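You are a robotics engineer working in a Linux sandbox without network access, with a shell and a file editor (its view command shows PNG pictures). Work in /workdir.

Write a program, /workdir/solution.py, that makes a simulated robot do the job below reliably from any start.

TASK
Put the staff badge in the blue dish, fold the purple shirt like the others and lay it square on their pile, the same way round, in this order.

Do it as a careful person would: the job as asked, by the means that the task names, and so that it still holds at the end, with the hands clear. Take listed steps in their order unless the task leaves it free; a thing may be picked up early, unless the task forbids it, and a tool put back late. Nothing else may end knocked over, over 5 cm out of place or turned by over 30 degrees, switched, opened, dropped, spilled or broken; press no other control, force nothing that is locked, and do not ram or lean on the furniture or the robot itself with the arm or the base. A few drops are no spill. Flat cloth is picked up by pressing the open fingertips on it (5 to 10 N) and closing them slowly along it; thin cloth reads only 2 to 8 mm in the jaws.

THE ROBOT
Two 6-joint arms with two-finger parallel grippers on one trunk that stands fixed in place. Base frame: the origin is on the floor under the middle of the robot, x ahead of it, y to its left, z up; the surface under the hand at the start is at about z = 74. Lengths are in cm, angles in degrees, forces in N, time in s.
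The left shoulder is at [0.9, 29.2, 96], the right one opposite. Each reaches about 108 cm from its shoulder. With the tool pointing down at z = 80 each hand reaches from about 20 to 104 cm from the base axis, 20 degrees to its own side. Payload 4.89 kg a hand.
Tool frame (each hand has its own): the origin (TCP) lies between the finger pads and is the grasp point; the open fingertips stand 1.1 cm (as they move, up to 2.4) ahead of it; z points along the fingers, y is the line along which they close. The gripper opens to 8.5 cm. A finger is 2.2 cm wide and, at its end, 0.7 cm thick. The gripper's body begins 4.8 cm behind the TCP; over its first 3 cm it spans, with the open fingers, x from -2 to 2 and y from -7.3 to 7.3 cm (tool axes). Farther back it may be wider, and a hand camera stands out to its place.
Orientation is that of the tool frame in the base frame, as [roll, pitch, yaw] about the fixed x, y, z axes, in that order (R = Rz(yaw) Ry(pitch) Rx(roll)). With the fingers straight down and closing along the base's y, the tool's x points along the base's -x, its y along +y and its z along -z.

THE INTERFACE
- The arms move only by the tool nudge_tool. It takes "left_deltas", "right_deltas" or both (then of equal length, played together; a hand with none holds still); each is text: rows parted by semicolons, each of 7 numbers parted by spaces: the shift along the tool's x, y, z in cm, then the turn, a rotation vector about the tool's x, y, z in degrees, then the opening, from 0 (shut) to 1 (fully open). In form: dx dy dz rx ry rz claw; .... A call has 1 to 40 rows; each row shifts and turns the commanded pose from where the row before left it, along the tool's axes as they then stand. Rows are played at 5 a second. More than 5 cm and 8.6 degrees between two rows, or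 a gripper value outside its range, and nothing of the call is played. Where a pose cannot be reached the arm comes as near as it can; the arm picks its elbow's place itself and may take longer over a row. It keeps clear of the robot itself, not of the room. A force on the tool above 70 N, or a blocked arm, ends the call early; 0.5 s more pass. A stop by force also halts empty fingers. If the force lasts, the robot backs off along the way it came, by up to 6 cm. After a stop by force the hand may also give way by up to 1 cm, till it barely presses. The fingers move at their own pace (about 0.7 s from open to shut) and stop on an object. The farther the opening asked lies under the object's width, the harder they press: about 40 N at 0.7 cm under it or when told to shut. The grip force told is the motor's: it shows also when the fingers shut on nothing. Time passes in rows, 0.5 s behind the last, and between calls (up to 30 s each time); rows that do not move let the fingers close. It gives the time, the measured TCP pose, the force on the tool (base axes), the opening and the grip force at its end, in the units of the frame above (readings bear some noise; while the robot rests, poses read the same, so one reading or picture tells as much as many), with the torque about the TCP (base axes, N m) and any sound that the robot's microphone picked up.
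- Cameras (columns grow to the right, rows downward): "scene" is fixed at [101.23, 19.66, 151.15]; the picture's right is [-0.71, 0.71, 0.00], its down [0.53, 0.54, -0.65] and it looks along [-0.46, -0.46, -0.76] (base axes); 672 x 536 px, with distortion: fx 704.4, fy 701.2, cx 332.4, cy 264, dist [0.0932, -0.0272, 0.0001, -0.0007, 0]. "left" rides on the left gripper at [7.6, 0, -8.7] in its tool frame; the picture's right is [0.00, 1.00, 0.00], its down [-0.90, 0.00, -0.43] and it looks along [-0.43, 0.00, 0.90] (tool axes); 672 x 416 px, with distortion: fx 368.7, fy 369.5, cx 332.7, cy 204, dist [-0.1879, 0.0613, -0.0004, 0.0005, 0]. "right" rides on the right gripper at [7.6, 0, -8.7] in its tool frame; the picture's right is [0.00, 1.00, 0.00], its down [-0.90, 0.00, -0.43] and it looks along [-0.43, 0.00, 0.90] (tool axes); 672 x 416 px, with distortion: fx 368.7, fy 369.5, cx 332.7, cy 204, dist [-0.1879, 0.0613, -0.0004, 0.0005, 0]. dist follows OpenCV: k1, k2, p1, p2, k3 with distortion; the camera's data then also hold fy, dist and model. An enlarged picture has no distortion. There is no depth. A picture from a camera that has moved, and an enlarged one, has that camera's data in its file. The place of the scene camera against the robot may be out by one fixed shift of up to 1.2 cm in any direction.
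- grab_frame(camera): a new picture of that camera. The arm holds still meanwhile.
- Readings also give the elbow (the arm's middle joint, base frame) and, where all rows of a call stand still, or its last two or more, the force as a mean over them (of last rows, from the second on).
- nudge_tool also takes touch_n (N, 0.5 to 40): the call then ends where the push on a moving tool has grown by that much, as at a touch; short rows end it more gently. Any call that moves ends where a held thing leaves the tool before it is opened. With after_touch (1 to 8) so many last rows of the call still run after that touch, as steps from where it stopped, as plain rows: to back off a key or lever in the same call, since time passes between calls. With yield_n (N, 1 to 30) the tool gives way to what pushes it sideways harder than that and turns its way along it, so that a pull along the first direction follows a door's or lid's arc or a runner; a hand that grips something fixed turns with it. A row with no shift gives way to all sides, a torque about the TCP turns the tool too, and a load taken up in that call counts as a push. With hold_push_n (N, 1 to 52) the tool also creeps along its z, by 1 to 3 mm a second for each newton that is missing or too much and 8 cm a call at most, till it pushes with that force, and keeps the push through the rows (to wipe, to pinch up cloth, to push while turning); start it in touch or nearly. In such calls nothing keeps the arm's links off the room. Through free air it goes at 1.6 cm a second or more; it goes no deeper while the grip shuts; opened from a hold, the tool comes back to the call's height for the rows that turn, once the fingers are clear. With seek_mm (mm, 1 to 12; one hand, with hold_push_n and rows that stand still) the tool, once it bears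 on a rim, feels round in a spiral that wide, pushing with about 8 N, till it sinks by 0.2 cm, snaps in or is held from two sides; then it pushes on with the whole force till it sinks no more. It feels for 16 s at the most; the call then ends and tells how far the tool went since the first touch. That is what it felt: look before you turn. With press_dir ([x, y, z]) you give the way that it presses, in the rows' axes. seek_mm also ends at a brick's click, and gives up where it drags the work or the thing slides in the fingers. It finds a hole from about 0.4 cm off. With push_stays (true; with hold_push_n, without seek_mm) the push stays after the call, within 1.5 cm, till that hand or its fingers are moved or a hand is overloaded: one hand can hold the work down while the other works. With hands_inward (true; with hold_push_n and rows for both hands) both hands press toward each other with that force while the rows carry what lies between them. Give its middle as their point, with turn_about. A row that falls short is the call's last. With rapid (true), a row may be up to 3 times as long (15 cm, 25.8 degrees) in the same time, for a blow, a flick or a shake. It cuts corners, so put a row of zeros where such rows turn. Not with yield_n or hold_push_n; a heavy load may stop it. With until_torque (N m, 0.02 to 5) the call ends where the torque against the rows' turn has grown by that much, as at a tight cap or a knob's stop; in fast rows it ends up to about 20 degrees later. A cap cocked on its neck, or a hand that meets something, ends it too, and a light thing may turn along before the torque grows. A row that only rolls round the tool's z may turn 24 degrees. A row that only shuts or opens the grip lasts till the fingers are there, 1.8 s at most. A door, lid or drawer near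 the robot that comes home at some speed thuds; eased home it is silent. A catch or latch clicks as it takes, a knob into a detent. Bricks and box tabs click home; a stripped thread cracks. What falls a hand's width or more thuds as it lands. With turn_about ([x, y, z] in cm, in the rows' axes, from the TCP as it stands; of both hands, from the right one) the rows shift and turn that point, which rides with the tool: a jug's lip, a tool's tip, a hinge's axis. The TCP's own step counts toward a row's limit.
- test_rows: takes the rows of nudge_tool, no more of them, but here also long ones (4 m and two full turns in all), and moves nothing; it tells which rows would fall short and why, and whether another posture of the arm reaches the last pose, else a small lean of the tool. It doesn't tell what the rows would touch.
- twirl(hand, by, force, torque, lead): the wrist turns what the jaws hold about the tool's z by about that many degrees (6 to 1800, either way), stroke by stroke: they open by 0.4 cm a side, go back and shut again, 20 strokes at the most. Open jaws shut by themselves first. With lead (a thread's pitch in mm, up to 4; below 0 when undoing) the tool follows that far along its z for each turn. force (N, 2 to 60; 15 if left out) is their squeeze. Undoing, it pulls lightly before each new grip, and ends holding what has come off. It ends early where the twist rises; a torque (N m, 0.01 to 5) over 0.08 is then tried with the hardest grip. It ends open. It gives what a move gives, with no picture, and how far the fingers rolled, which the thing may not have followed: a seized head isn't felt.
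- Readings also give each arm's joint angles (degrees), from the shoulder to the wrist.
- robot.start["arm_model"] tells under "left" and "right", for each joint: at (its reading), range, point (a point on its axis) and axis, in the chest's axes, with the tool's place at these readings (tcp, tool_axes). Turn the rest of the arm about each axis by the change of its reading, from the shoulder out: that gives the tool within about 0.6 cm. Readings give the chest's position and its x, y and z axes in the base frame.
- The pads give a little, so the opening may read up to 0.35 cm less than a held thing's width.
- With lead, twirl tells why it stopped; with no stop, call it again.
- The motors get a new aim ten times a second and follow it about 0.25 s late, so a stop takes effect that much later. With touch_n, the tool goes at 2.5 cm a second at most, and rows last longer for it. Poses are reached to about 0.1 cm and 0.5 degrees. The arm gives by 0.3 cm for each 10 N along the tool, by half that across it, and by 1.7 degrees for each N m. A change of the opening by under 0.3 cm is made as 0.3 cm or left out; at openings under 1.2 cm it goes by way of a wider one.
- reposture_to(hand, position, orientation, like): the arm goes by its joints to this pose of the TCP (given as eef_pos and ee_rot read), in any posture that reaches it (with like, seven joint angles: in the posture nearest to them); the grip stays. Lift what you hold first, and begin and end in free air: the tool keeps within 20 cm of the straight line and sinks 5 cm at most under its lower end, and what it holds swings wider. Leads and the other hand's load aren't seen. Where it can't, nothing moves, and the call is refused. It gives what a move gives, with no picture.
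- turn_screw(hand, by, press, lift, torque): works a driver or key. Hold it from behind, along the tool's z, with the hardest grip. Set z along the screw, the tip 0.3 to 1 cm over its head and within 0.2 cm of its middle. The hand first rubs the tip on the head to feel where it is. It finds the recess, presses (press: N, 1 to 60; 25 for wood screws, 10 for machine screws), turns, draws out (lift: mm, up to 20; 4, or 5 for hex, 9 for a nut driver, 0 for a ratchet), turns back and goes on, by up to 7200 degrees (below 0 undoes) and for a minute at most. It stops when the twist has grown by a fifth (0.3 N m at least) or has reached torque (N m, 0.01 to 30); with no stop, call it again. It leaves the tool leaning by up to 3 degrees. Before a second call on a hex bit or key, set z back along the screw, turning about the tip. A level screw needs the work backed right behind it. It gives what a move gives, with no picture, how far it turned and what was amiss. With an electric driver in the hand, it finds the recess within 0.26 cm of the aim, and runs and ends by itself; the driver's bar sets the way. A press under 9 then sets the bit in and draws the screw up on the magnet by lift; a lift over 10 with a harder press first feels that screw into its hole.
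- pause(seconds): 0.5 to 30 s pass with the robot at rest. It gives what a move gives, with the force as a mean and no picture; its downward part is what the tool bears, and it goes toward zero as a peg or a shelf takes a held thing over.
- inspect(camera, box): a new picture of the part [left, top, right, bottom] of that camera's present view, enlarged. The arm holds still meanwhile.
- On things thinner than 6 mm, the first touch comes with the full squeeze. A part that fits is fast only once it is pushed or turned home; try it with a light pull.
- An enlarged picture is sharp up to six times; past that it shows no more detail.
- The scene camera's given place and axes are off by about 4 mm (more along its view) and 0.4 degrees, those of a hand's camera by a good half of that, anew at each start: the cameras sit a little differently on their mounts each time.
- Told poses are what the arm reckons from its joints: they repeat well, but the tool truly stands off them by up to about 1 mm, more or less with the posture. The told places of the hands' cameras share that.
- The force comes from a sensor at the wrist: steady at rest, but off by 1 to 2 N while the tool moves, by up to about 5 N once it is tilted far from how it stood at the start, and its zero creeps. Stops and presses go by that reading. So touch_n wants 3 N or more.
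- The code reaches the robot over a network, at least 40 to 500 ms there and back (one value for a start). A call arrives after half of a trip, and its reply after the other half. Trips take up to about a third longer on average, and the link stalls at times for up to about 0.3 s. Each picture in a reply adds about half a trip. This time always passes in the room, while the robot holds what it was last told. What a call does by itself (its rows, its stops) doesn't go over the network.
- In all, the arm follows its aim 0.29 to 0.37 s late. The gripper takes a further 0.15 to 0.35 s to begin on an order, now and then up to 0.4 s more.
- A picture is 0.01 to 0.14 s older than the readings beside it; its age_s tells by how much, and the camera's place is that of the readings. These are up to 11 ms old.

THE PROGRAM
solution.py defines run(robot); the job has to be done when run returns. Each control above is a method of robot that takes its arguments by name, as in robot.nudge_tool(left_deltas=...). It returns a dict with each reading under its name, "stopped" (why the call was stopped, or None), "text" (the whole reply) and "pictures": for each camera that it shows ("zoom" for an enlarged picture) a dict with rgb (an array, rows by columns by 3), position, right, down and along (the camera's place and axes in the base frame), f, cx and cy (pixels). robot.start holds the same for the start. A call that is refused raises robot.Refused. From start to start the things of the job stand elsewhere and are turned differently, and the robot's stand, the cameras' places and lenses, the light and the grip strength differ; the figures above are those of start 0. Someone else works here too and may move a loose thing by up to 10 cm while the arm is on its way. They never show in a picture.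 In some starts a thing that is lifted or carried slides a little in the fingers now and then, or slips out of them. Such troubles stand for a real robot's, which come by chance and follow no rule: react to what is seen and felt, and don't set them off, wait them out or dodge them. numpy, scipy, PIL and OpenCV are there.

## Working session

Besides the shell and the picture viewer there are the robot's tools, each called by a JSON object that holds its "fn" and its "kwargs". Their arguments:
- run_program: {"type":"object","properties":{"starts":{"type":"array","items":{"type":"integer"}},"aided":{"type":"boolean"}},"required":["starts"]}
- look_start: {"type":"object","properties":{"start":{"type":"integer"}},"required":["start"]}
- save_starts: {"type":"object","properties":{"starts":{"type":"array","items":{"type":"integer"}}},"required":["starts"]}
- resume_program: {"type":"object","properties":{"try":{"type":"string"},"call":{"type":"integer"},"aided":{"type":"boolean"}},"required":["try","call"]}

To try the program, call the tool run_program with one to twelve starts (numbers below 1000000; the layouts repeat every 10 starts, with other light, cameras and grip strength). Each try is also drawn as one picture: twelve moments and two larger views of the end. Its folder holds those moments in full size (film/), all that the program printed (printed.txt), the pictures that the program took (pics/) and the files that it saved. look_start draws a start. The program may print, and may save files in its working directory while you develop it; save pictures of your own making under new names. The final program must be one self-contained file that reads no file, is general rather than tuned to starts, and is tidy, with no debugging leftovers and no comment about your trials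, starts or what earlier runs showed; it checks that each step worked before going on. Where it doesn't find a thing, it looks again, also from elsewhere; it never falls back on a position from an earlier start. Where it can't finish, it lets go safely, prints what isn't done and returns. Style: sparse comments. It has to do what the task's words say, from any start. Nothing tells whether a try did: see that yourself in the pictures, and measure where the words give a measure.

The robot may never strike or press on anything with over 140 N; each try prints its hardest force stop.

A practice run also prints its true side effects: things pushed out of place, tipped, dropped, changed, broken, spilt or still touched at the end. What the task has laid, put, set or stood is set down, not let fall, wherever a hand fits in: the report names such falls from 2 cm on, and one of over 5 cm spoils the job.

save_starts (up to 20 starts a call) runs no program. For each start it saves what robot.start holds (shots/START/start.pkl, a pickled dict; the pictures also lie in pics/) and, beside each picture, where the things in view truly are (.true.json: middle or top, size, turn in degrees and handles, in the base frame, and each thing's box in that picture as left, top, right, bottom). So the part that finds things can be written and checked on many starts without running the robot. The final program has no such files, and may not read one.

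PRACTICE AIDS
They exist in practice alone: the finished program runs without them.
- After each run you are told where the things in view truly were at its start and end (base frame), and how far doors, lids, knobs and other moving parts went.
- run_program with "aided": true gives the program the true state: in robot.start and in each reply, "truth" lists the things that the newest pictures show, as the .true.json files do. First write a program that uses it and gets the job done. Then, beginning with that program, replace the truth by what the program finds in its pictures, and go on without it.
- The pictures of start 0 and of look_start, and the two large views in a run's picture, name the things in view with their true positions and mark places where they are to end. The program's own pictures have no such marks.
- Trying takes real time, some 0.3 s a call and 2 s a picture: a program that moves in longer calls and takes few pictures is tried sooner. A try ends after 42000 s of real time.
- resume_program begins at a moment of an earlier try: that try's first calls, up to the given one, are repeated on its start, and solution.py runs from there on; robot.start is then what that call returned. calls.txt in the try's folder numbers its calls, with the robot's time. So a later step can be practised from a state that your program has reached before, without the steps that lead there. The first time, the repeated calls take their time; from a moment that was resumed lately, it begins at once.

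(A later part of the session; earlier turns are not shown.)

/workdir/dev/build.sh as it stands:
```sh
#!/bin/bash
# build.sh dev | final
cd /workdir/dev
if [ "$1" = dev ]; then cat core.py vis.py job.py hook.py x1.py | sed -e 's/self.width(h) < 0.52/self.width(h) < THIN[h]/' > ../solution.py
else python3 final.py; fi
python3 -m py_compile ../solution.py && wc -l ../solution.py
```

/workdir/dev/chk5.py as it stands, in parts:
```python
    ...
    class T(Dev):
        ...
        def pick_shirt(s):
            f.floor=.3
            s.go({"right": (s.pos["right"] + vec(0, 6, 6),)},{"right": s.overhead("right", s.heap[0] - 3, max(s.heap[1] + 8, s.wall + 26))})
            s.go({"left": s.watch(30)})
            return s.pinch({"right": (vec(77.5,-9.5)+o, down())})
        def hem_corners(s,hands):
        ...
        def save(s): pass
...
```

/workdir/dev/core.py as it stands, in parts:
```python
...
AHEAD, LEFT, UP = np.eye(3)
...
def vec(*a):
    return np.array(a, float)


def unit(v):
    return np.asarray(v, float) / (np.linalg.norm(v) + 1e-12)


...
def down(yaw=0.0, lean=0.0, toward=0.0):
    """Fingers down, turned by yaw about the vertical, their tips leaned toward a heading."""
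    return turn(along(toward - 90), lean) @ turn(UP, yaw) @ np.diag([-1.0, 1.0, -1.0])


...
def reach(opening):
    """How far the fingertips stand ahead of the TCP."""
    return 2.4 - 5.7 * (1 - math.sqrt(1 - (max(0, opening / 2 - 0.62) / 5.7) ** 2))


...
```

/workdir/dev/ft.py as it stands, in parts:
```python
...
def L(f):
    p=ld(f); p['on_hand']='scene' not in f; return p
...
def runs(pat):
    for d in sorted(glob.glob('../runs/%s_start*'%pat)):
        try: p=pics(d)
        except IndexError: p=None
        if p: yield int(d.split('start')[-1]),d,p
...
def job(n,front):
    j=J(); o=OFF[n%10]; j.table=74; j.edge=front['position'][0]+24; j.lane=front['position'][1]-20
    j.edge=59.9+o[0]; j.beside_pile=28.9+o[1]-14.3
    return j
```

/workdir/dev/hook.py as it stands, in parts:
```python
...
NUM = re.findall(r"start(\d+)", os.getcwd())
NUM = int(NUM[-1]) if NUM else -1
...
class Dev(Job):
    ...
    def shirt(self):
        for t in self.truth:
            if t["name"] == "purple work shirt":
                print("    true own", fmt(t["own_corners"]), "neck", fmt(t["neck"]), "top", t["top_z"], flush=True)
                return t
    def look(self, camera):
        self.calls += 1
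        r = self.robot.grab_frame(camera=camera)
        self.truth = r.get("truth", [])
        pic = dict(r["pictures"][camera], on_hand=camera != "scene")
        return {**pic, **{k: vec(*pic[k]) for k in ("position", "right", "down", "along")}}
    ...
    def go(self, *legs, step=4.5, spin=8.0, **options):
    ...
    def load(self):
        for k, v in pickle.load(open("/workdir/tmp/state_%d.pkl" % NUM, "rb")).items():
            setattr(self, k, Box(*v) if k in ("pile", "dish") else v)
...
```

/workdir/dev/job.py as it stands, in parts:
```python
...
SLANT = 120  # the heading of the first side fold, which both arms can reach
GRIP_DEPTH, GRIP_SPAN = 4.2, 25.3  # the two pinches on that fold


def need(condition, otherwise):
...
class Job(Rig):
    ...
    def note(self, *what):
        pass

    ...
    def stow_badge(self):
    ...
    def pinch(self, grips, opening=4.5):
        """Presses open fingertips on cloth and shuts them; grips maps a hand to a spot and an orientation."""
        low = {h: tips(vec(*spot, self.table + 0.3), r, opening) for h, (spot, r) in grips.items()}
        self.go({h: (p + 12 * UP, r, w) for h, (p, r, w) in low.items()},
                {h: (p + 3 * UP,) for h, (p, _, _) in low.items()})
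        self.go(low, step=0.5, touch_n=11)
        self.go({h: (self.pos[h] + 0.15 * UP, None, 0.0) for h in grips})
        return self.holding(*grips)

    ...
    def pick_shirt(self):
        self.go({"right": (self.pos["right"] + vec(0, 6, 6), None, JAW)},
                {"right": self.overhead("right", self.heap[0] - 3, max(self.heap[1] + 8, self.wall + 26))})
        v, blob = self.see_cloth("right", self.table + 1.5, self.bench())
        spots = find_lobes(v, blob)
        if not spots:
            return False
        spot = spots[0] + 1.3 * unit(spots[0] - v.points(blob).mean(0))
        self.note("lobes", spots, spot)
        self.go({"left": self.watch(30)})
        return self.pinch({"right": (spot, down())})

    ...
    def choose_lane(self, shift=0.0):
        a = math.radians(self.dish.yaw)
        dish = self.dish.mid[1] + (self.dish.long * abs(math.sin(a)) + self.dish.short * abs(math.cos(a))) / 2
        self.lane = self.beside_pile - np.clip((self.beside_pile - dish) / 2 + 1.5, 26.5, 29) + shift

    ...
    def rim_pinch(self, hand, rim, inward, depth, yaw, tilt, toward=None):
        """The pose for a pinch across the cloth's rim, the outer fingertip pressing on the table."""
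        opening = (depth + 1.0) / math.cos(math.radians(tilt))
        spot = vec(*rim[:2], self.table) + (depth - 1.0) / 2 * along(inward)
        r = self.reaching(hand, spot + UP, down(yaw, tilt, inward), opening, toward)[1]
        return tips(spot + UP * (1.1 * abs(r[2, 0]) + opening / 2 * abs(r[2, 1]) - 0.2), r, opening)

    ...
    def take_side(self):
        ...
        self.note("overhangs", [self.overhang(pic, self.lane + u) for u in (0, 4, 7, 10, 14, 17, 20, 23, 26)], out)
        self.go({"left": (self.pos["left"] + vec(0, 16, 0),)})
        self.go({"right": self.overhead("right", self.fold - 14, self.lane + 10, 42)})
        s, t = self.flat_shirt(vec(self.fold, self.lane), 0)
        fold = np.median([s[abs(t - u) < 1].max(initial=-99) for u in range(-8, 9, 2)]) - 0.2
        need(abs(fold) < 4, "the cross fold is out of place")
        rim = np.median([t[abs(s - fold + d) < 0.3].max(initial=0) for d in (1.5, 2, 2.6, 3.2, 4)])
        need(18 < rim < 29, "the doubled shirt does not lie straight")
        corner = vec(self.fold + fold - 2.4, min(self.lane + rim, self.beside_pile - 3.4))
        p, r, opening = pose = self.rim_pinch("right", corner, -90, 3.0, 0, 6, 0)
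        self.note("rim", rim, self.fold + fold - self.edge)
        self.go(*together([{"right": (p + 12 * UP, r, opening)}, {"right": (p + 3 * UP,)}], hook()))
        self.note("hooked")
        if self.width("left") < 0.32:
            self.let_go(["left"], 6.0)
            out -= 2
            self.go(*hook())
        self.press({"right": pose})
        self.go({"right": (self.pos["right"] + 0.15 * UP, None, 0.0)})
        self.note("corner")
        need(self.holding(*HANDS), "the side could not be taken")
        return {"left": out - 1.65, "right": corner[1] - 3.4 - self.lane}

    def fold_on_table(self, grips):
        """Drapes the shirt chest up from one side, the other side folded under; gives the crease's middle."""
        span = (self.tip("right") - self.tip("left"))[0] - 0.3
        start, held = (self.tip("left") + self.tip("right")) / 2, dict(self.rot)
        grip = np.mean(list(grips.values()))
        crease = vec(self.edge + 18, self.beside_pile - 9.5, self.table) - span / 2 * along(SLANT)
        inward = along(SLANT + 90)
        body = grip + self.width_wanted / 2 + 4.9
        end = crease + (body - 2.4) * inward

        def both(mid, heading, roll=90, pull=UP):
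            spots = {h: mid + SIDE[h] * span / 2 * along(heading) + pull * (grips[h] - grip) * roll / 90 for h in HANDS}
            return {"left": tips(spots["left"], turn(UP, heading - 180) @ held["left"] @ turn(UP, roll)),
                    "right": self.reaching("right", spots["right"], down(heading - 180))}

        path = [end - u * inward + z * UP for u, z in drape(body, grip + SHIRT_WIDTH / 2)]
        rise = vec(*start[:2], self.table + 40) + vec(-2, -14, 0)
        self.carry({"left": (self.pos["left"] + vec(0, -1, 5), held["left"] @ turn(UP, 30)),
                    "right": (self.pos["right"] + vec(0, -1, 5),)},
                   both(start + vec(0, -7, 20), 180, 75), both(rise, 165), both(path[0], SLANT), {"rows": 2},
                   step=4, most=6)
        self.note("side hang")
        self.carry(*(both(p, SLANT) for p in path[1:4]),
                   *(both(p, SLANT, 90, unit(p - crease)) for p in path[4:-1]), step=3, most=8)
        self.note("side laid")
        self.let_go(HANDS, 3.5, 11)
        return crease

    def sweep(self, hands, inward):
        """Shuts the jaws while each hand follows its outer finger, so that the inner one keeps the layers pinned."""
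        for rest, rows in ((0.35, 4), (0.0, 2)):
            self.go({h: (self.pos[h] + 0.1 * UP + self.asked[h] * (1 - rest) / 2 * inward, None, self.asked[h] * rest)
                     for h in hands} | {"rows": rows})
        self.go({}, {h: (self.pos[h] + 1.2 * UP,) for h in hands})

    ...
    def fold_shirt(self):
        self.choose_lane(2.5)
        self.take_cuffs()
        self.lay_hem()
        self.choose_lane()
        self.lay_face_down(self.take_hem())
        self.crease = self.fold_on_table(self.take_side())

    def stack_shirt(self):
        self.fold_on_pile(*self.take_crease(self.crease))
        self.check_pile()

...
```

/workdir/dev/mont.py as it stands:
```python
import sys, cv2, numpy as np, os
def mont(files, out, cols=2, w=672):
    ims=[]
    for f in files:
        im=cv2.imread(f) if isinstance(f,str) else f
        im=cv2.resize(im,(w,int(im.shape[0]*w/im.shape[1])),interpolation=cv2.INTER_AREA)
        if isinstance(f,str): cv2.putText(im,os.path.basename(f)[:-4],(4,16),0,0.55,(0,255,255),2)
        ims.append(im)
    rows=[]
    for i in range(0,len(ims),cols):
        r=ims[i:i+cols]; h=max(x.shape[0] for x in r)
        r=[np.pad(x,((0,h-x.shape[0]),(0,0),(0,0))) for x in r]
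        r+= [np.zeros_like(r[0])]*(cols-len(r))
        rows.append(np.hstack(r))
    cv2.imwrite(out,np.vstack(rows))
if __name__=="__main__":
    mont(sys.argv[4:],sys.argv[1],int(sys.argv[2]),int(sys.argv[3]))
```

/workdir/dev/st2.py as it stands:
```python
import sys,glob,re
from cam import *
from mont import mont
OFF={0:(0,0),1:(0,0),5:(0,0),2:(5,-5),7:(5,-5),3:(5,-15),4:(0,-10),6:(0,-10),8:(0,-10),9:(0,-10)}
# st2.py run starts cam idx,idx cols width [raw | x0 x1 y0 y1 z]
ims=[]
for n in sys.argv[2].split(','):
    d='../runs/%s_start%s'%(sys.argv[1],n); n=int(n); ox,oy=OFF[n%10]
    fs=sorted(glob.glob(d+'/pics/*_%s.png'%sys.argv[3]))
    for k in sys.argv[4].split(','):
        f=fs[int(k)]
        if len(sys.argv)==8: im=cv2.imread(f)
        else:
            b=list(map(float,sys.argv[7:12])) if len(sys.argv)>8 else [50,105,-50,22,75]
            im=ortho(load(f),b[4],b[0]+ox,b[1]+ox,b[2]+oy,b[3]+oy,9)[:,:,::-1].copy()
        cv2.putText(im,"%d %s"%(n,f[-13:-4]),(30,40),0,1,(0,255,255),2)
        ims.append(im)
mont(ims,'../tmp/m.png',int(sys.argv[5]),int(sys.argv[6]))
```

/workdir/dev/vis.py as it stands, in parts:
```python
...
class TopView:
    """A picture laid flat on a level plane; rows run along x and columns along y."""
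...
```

View /workdir/tmp/m.png

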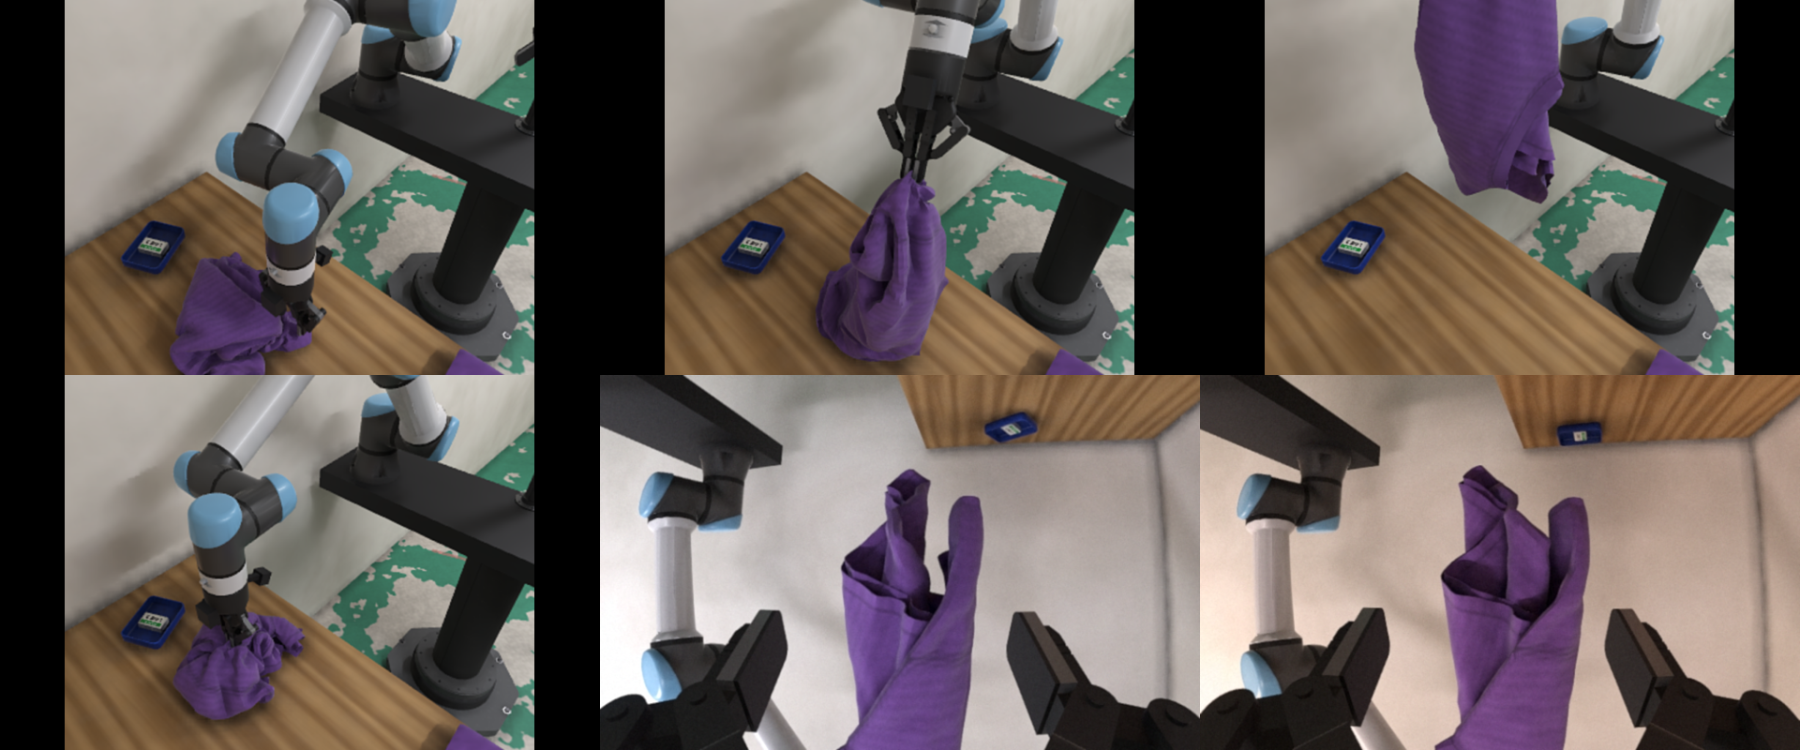

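```bash
cd /workdir/dev; grep -n "snap = " x1_v022.py; python3 st2.py 022 67,74,68,66,61,69,70,65 scene -2,-1 4 450 raw; cp ../tmp/m.png ../tmp/m1.png; cat > f6.py <<'E'
from ft import *
rows={int(r[0]):r for r in np.load('../tmp/rows.npy')}
for n,d,(fr,cr,dr,hr,hl) in sorted(runs('02[234]'),key=lambda a:rows[a[0]][13]):
    j=job(n,L(fr)); r=rows[n]; x=j.edge+r[6]; y=j.lane+r[2]
    v=TopView(L(cr),75.2,((x-4.5,x-0.8),(y-9,y-0.9)))
    g=ndimage.gaussian_gradient_magnitude(v.light,1)*4
    print("%3d c%5.1f rim %.1f"%(n,r[13],r[2]),*("%2d"%k for k in 100*np.percentile(g,75,axis=0)[::-2]))
E
python3 f6.py; grep -h "lobes" ../runs/01[5-9]_start*/printed.txt ../runs/02[01]_start*/printed.txt | cut -c1-60 | shuf -n 8
```

```text
8:    j.snap = ("hem laid", "corner", "side hang", "side laid", "laid", "raised", "lifted", "swung")
 67 c -9.6 rim 22.5 10 38 67 72 37 36 15 14 10  8 15  8  7  8  7  4  2
 74 c -9.5 rim 22.8  8 25 53 69 43 40 26 19 28 33  9  9  6  7  6  7  3
 86 c -9.1 rim 24.0  8 10  9 10  5  8  6  4  4  4  5  6  4  3  4  6  3
 68 c -8.7 rim 22.5  4  8 32 85 31 46 20 27 16  6  9  7  6  5  6  5  4
 78 c -8.6 rim 24.2  2  8  5  7  4  6  6  4  5  8  5  4  3  7  4  7  4
108 c -8.2 rim 22.0  6 15 32 66 74 29 54 35 33 50 18 10  5  3  6  8  4
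 96 c -8.0 rim 22.5  9 41 82 57 62 60 23 34  8 10 11  9 15  6  4  7  3
 65 c -7.8 rim 25.2  2  6 11  5  6  6 11  2  7  4  6  3  8  5  6  4  4
 93 c -7.5 rim 25.3  2  4  8  7  5  4  5  7  4  4  4  5  3  4  4  4  3
 72 c -7.3 rim 24.2  3  3  5  7  3  3  5  7  4  2  6  5  5  3  7  5  3
 60 c -7.1 rim 23.8  5 13  7  7  5 12  7  4  2  6  6  2  4  7  4  5  2
 84 c -6.9 rim 24.5  3 11  6  8  3  7  7  5  5  7  4  2  3  6  4  4  3
 89 c -6.5 rim 23.8  4  6  9  3  3  5 13  5  4  6  4  7  4  4  6  6  4
 63 c -6.3 rim 23.0  2  3 26 93 43 49 33 22 10  6  4  8  2  7  3  6  4
109 c -6.0 rim 22.5 11 44 83 93 59 52 44 36 35 33 11 10  4  9  5  4  4
 85 c -5.3 rim 23.0  7 13 43 90 63 41 40 35 35 40 14 11 11  5  7  7  3
 87 c -4.9 rim 24.2  2 10  3  5  5  8  4  4  6  7  5  5  3  4  5  6  2
106 c -4.8 rim 24.8  2 10 10  9  5  6  6  8  8  7  5  7  5  6  6  4  3
 66 c -4.8 rim 22.8  5 12 35 91 73 72 54 21 13 22 20 19  7  5  6  5  4
104 c -3.8 rim 25.2  2  7 11  4  3  7 10  5  5  8  6  4  6  4  7  4  4
 88 c -3.7 rim 22.3  7  6 17 62 95 33 35 20 23 17 16 22 21 16 23 31  9
 80 c -3.0 rim 22.3 14 52 61 54 31 41 22 20 16 13 11 13  8  5  8  4  4
101 c -2.2 rim 23.5  6  7  5  8  6 47 88 34 42 20 23 18  7  9  5  5  5
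107 c -1.8 rim 24.3  7 14  9 14  6 19 47 45 42 24  8 16 20 19 17 16 10
 61 c -1.7 rim 23.5  9 16 16 22 47 53 55 36 12 16 12  8 13 16  9 12  5
 83 c -1.7 rim 22.8  3  3  8  5 14 31 28 42 49 43 49 29 30 18 10  5  2
 69 c -1.5 rim 23.0  8 12  8 11 11  6 20 78 24 27 26 21 16 16 21 17  9
 81 c -1.1 rim 23.8  6  6  8 59 95 21 32 10 26 35 39 18  6  4  5  5  2
 82 c -0.8 rim 24.0  7  6  9 10  8 34 114 71 42 30 31 36 12 12  5  4  5
113 c -0.4 rim 25.0  8 13 12 16  9  8  8  4  6  4  5  5  5  6  5  7  5
 70 c -0.1 rim 23.5  8  7 19 107 45 50 11 17 19 10 14 11 15  4  7  7  4
103 c  0.7 rim 25.2  3  5  9  7  5  3  7  7  4  4  4  3  5  5  4  3  3
102 c  0.7 rim 23.7  7  2 20 112 66 31 22 27 25 20 10  4  8  4  4  7  2
110 c  3.1 rim 22.2  3  6  7  9  8  7 14 39 79 67 73 36 22 21 27 20  8
100 c  7.8 rim 22.5  7 10 17 25 36 78 25 58 26 26 31 28 15  7  7  9  2
#23 t40 r115 lobes ((79.5 -20.3)) (78.7 -19.3) || l (71.8 19
#23 t41 r124 lobes ((79.1 -10.8)) (78.4 -9.7) || l (71.5 28.
#26 t48 r138 lobes ((79.4 -10.3)) (78.7 -9.3) || l (71.5 29.
#26 t52 r150 lobes ((79.2 -20.5)) (78.5 -19.5) || l (71.4 18
#26 t49 r115 lobes ((83.8 -15.4)) (83.1 -14.3) || l (76.3 23
#34 t60 r179 lobes ((79.2 -21.0)) (78.4 -19.9) || l (71.3 19
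#27 t53 r148 lobes ((79.6 -10.5)) (78.9 -9.5) || l (71.3 29.
#26 t47 r109 lobes ((79.2 -10.7)) (78.5 -9.6) || l (71.1 28.
```

View /workdir/tmp/m1.png

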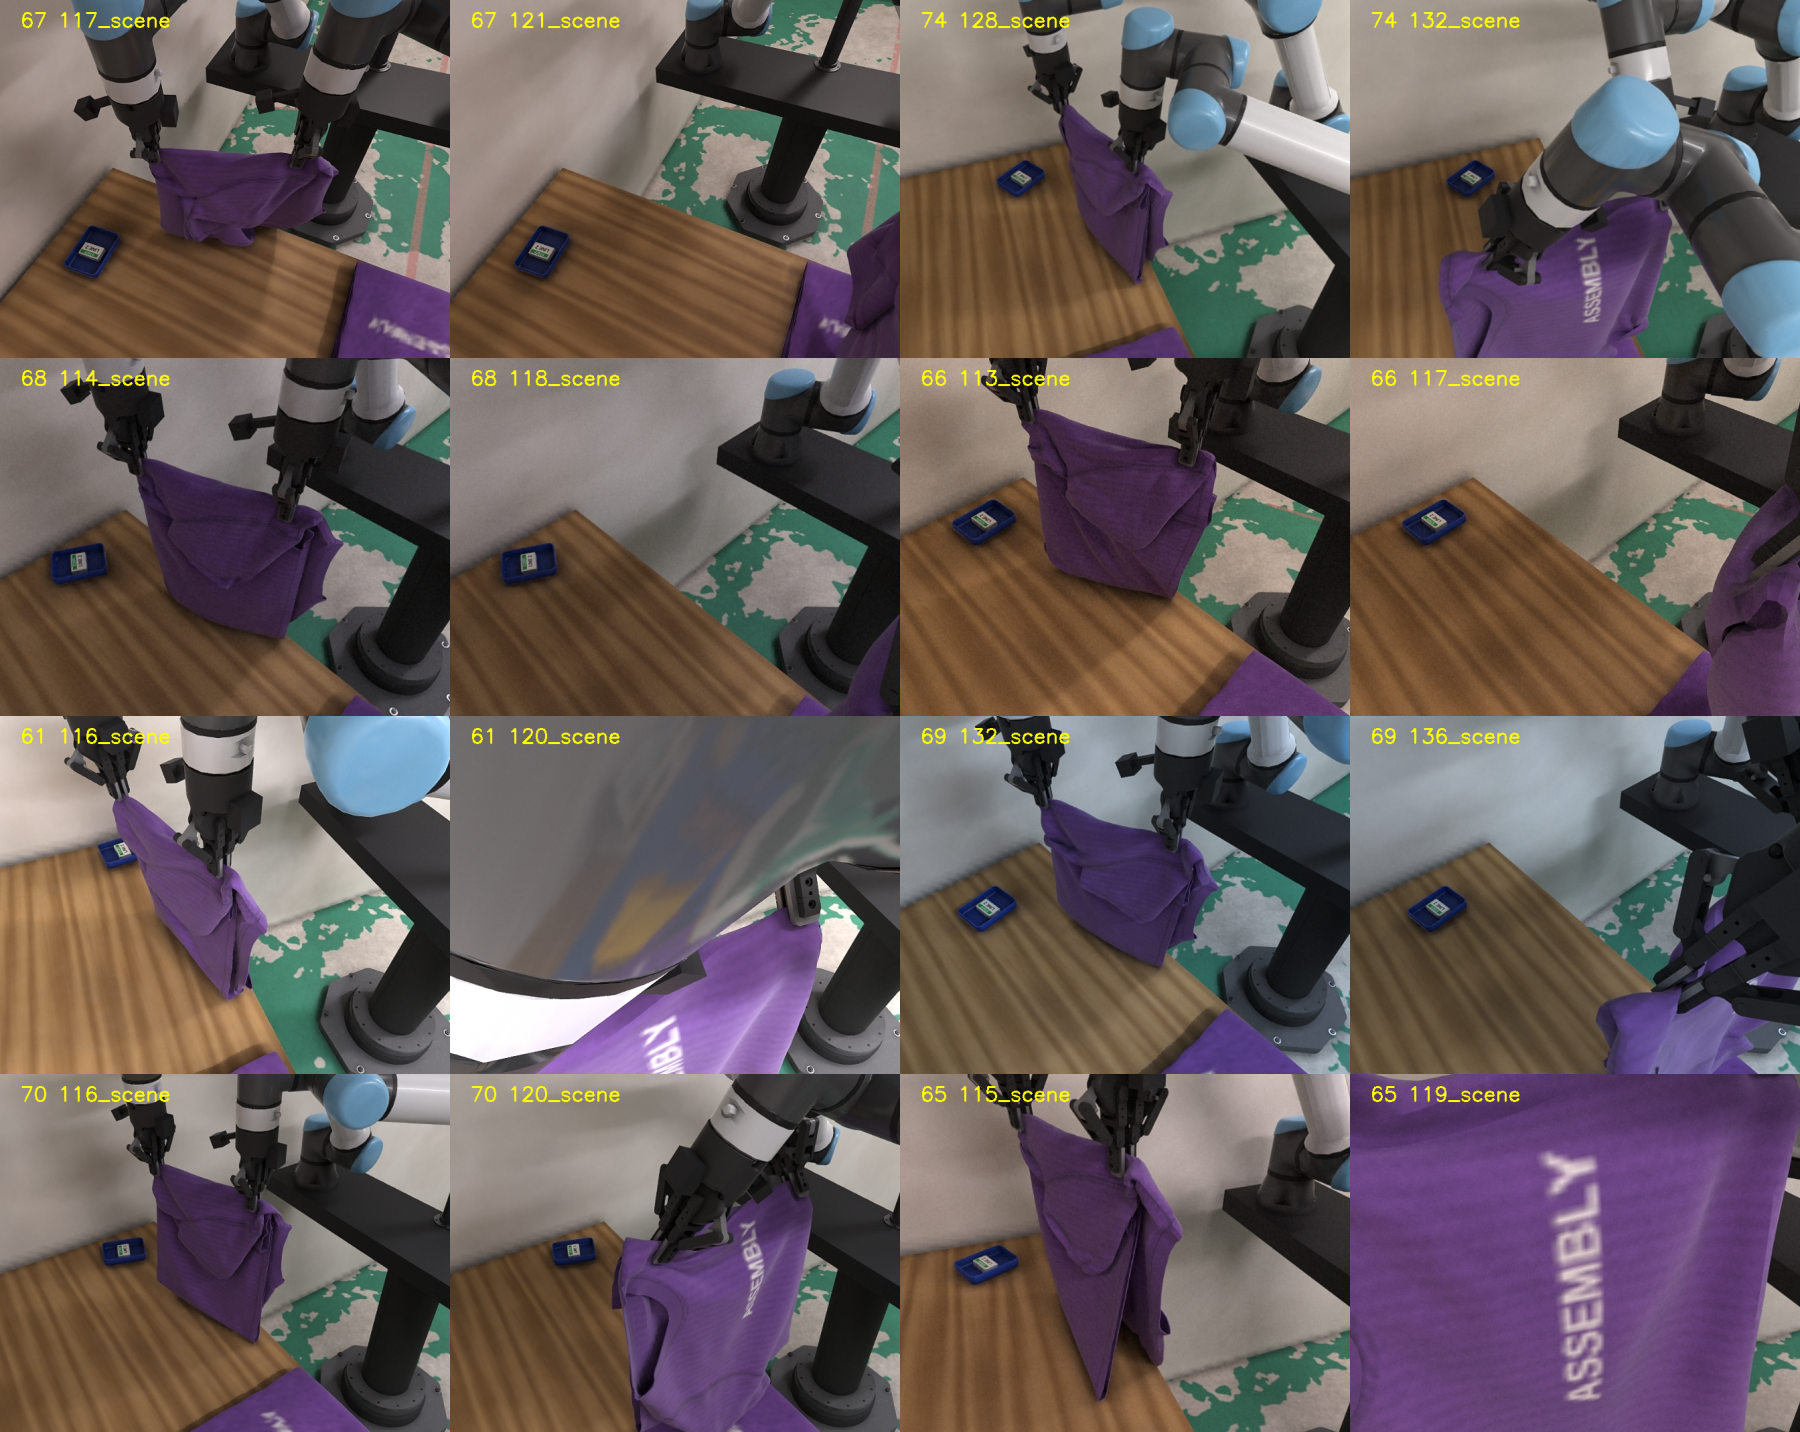

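```bash
cd /workdir/dev; python3 - <<'E'
s=open('job.py').read()
def rep(a,b):
    global s
    assert s.count(a)==1,(a,s.count(a))
    s=s.replace(a,b)
rep('''        self.go({h: (p + 12 * UP, r, w) for h, (p, r, w) in low.items()},
                {h: (p + 3 * UP,) for h, (p, _, _) in low.items()})''','''        self.go(*({h: (p - back * r[:, 2], r, w) for h, (p, r, w) in low.items()} for back in (12, 3)))''')
rep("spot = spots[0] + 1.3 * unit(","spot = spots[0] + 2.0 * unit(")
rep('''        return self.pinch({"right": (spot, down())})''','''        return self.pinch({"right": (spot, down(0, 12))})''')
rep("+ 1.5, 26.5, 29)","+ 1.5, 27.2, 29)")
rep('''        corner = vec(self.fold + fold - 2.4, min(self.lane + rim, self.beside_pile - 3.4))
        p, r, opening = pose = self.rim_pinch("right", corner, -90, 3.0, 0, 6, 0)
''','''        # The corner is often pleated; the inner finger goes past the pleat.
        inner = self.lane + rim - CORNER_DEPTH
        corner = vec(self.fold + fold - 2.4, min(self.lane + rim, self.beside_pile - 3.1))
        p, r, opening = pose = self.rim_pinch("right", corner, -90, corner[1] - inner, 0, 4, 0)
''')
rep('''        self.go({"right": (self.pos["right"] + 0.15 * UP, None, 0.0)})
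        self.note("corner")''','''        self.sweep(["right"], -LEFT)
        self.note("corner")''')
rep('''"right": corner[1] - 3.4 - self.lane}''','''"right": inner - self.lane - 0.4}''')
rep("self.beside_pile - 9.5, self.table)","self.beside_pile - 12.5, self.table)")
rep("self.width_wanted / 2 + 4.9","self.width_wanted / 2 + 4.7")
rep('''            self.go({h: (self.pos[h] + 0.1 * UP + self.asked[h] * (1 - rest) / 2 * inward, None, self.asked[h] * rest)
                     for h in hands} | {"rows": rows})
''','''            leg = {"rows": rows}
            for h in hands:
                old, new = self.asked[h], self.asked[h] * rest
                back = max(0.1, reach(new) - reach(old) - 0.25)
                leg[h] = self.pos[h] - back * self.rot[h][:, 2] + (old - new) / 2 * inward, None, new
            self.go(leg)
''')
rep('''GRIP_DEPTH, GRIP_SPAN = 4.2, 25.3  # the two pinches on that fold
''','''GRIP_DEPTH, GRIP_SPAN = 4.2, 25.3  # the two pinches on that fold
CORNER_DEPTH = 6.0  # the pinch on the cross fold's corner
''')
open('job.py','w').write(s)
E
cat > x1.py <<'E'


THIN = dict(left=0.52, right=0.52)
def run(robot):
    globals().update(VARIANT.get(NUM, {}))
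    print("variant", VARIANT.get(NUM))
    j = Dev(robot)
    j.snap = ("corner", "side hang", "raised", "swung")
    try:
        j.stow_badge(); j.fold_shirt(); j.save()
        try: j.stack_shirt()
        except Trouble as t: print("CHECK", t)
        j.shirt()
    except Trouble as t:
        print("TROUBLE", t); j.look("scene"); j.shirt()
    j.note("end")

VARIANT = {n: {} for n in (120, 121, 122, 123, 124, 125, 126, 127, 128, 129, 130, 133)}
E
sed -i 's/s.pinch({"right": (vec(77.5,-9.5)+o, down())})/s.pinch({"right": (vec(77.9,-9.0)+o, down(0,12))})/' chk5.py; ./build.sh dev && python3 chk5.py 2>&1 | cut -c1-150 | grep -v '^$' | grep -v -E "#(33|36|39|48|58) "
```

```text
1256 ../solution.py
120 222
121 225
122 223
123 224
    WARN #72 near row 15/24 (2.3 w3 elbow)
124 223
125 223
126 222
    WARN #72 near row 15/24 (3.0 w3 elbow)
127 226
128 223
    WARN #72 near row 15/24 (3.0 w3 elbow)
129 225
130 222
133 224
    WARN #72 near row 15/24 (2.3 w3 elbow)
```

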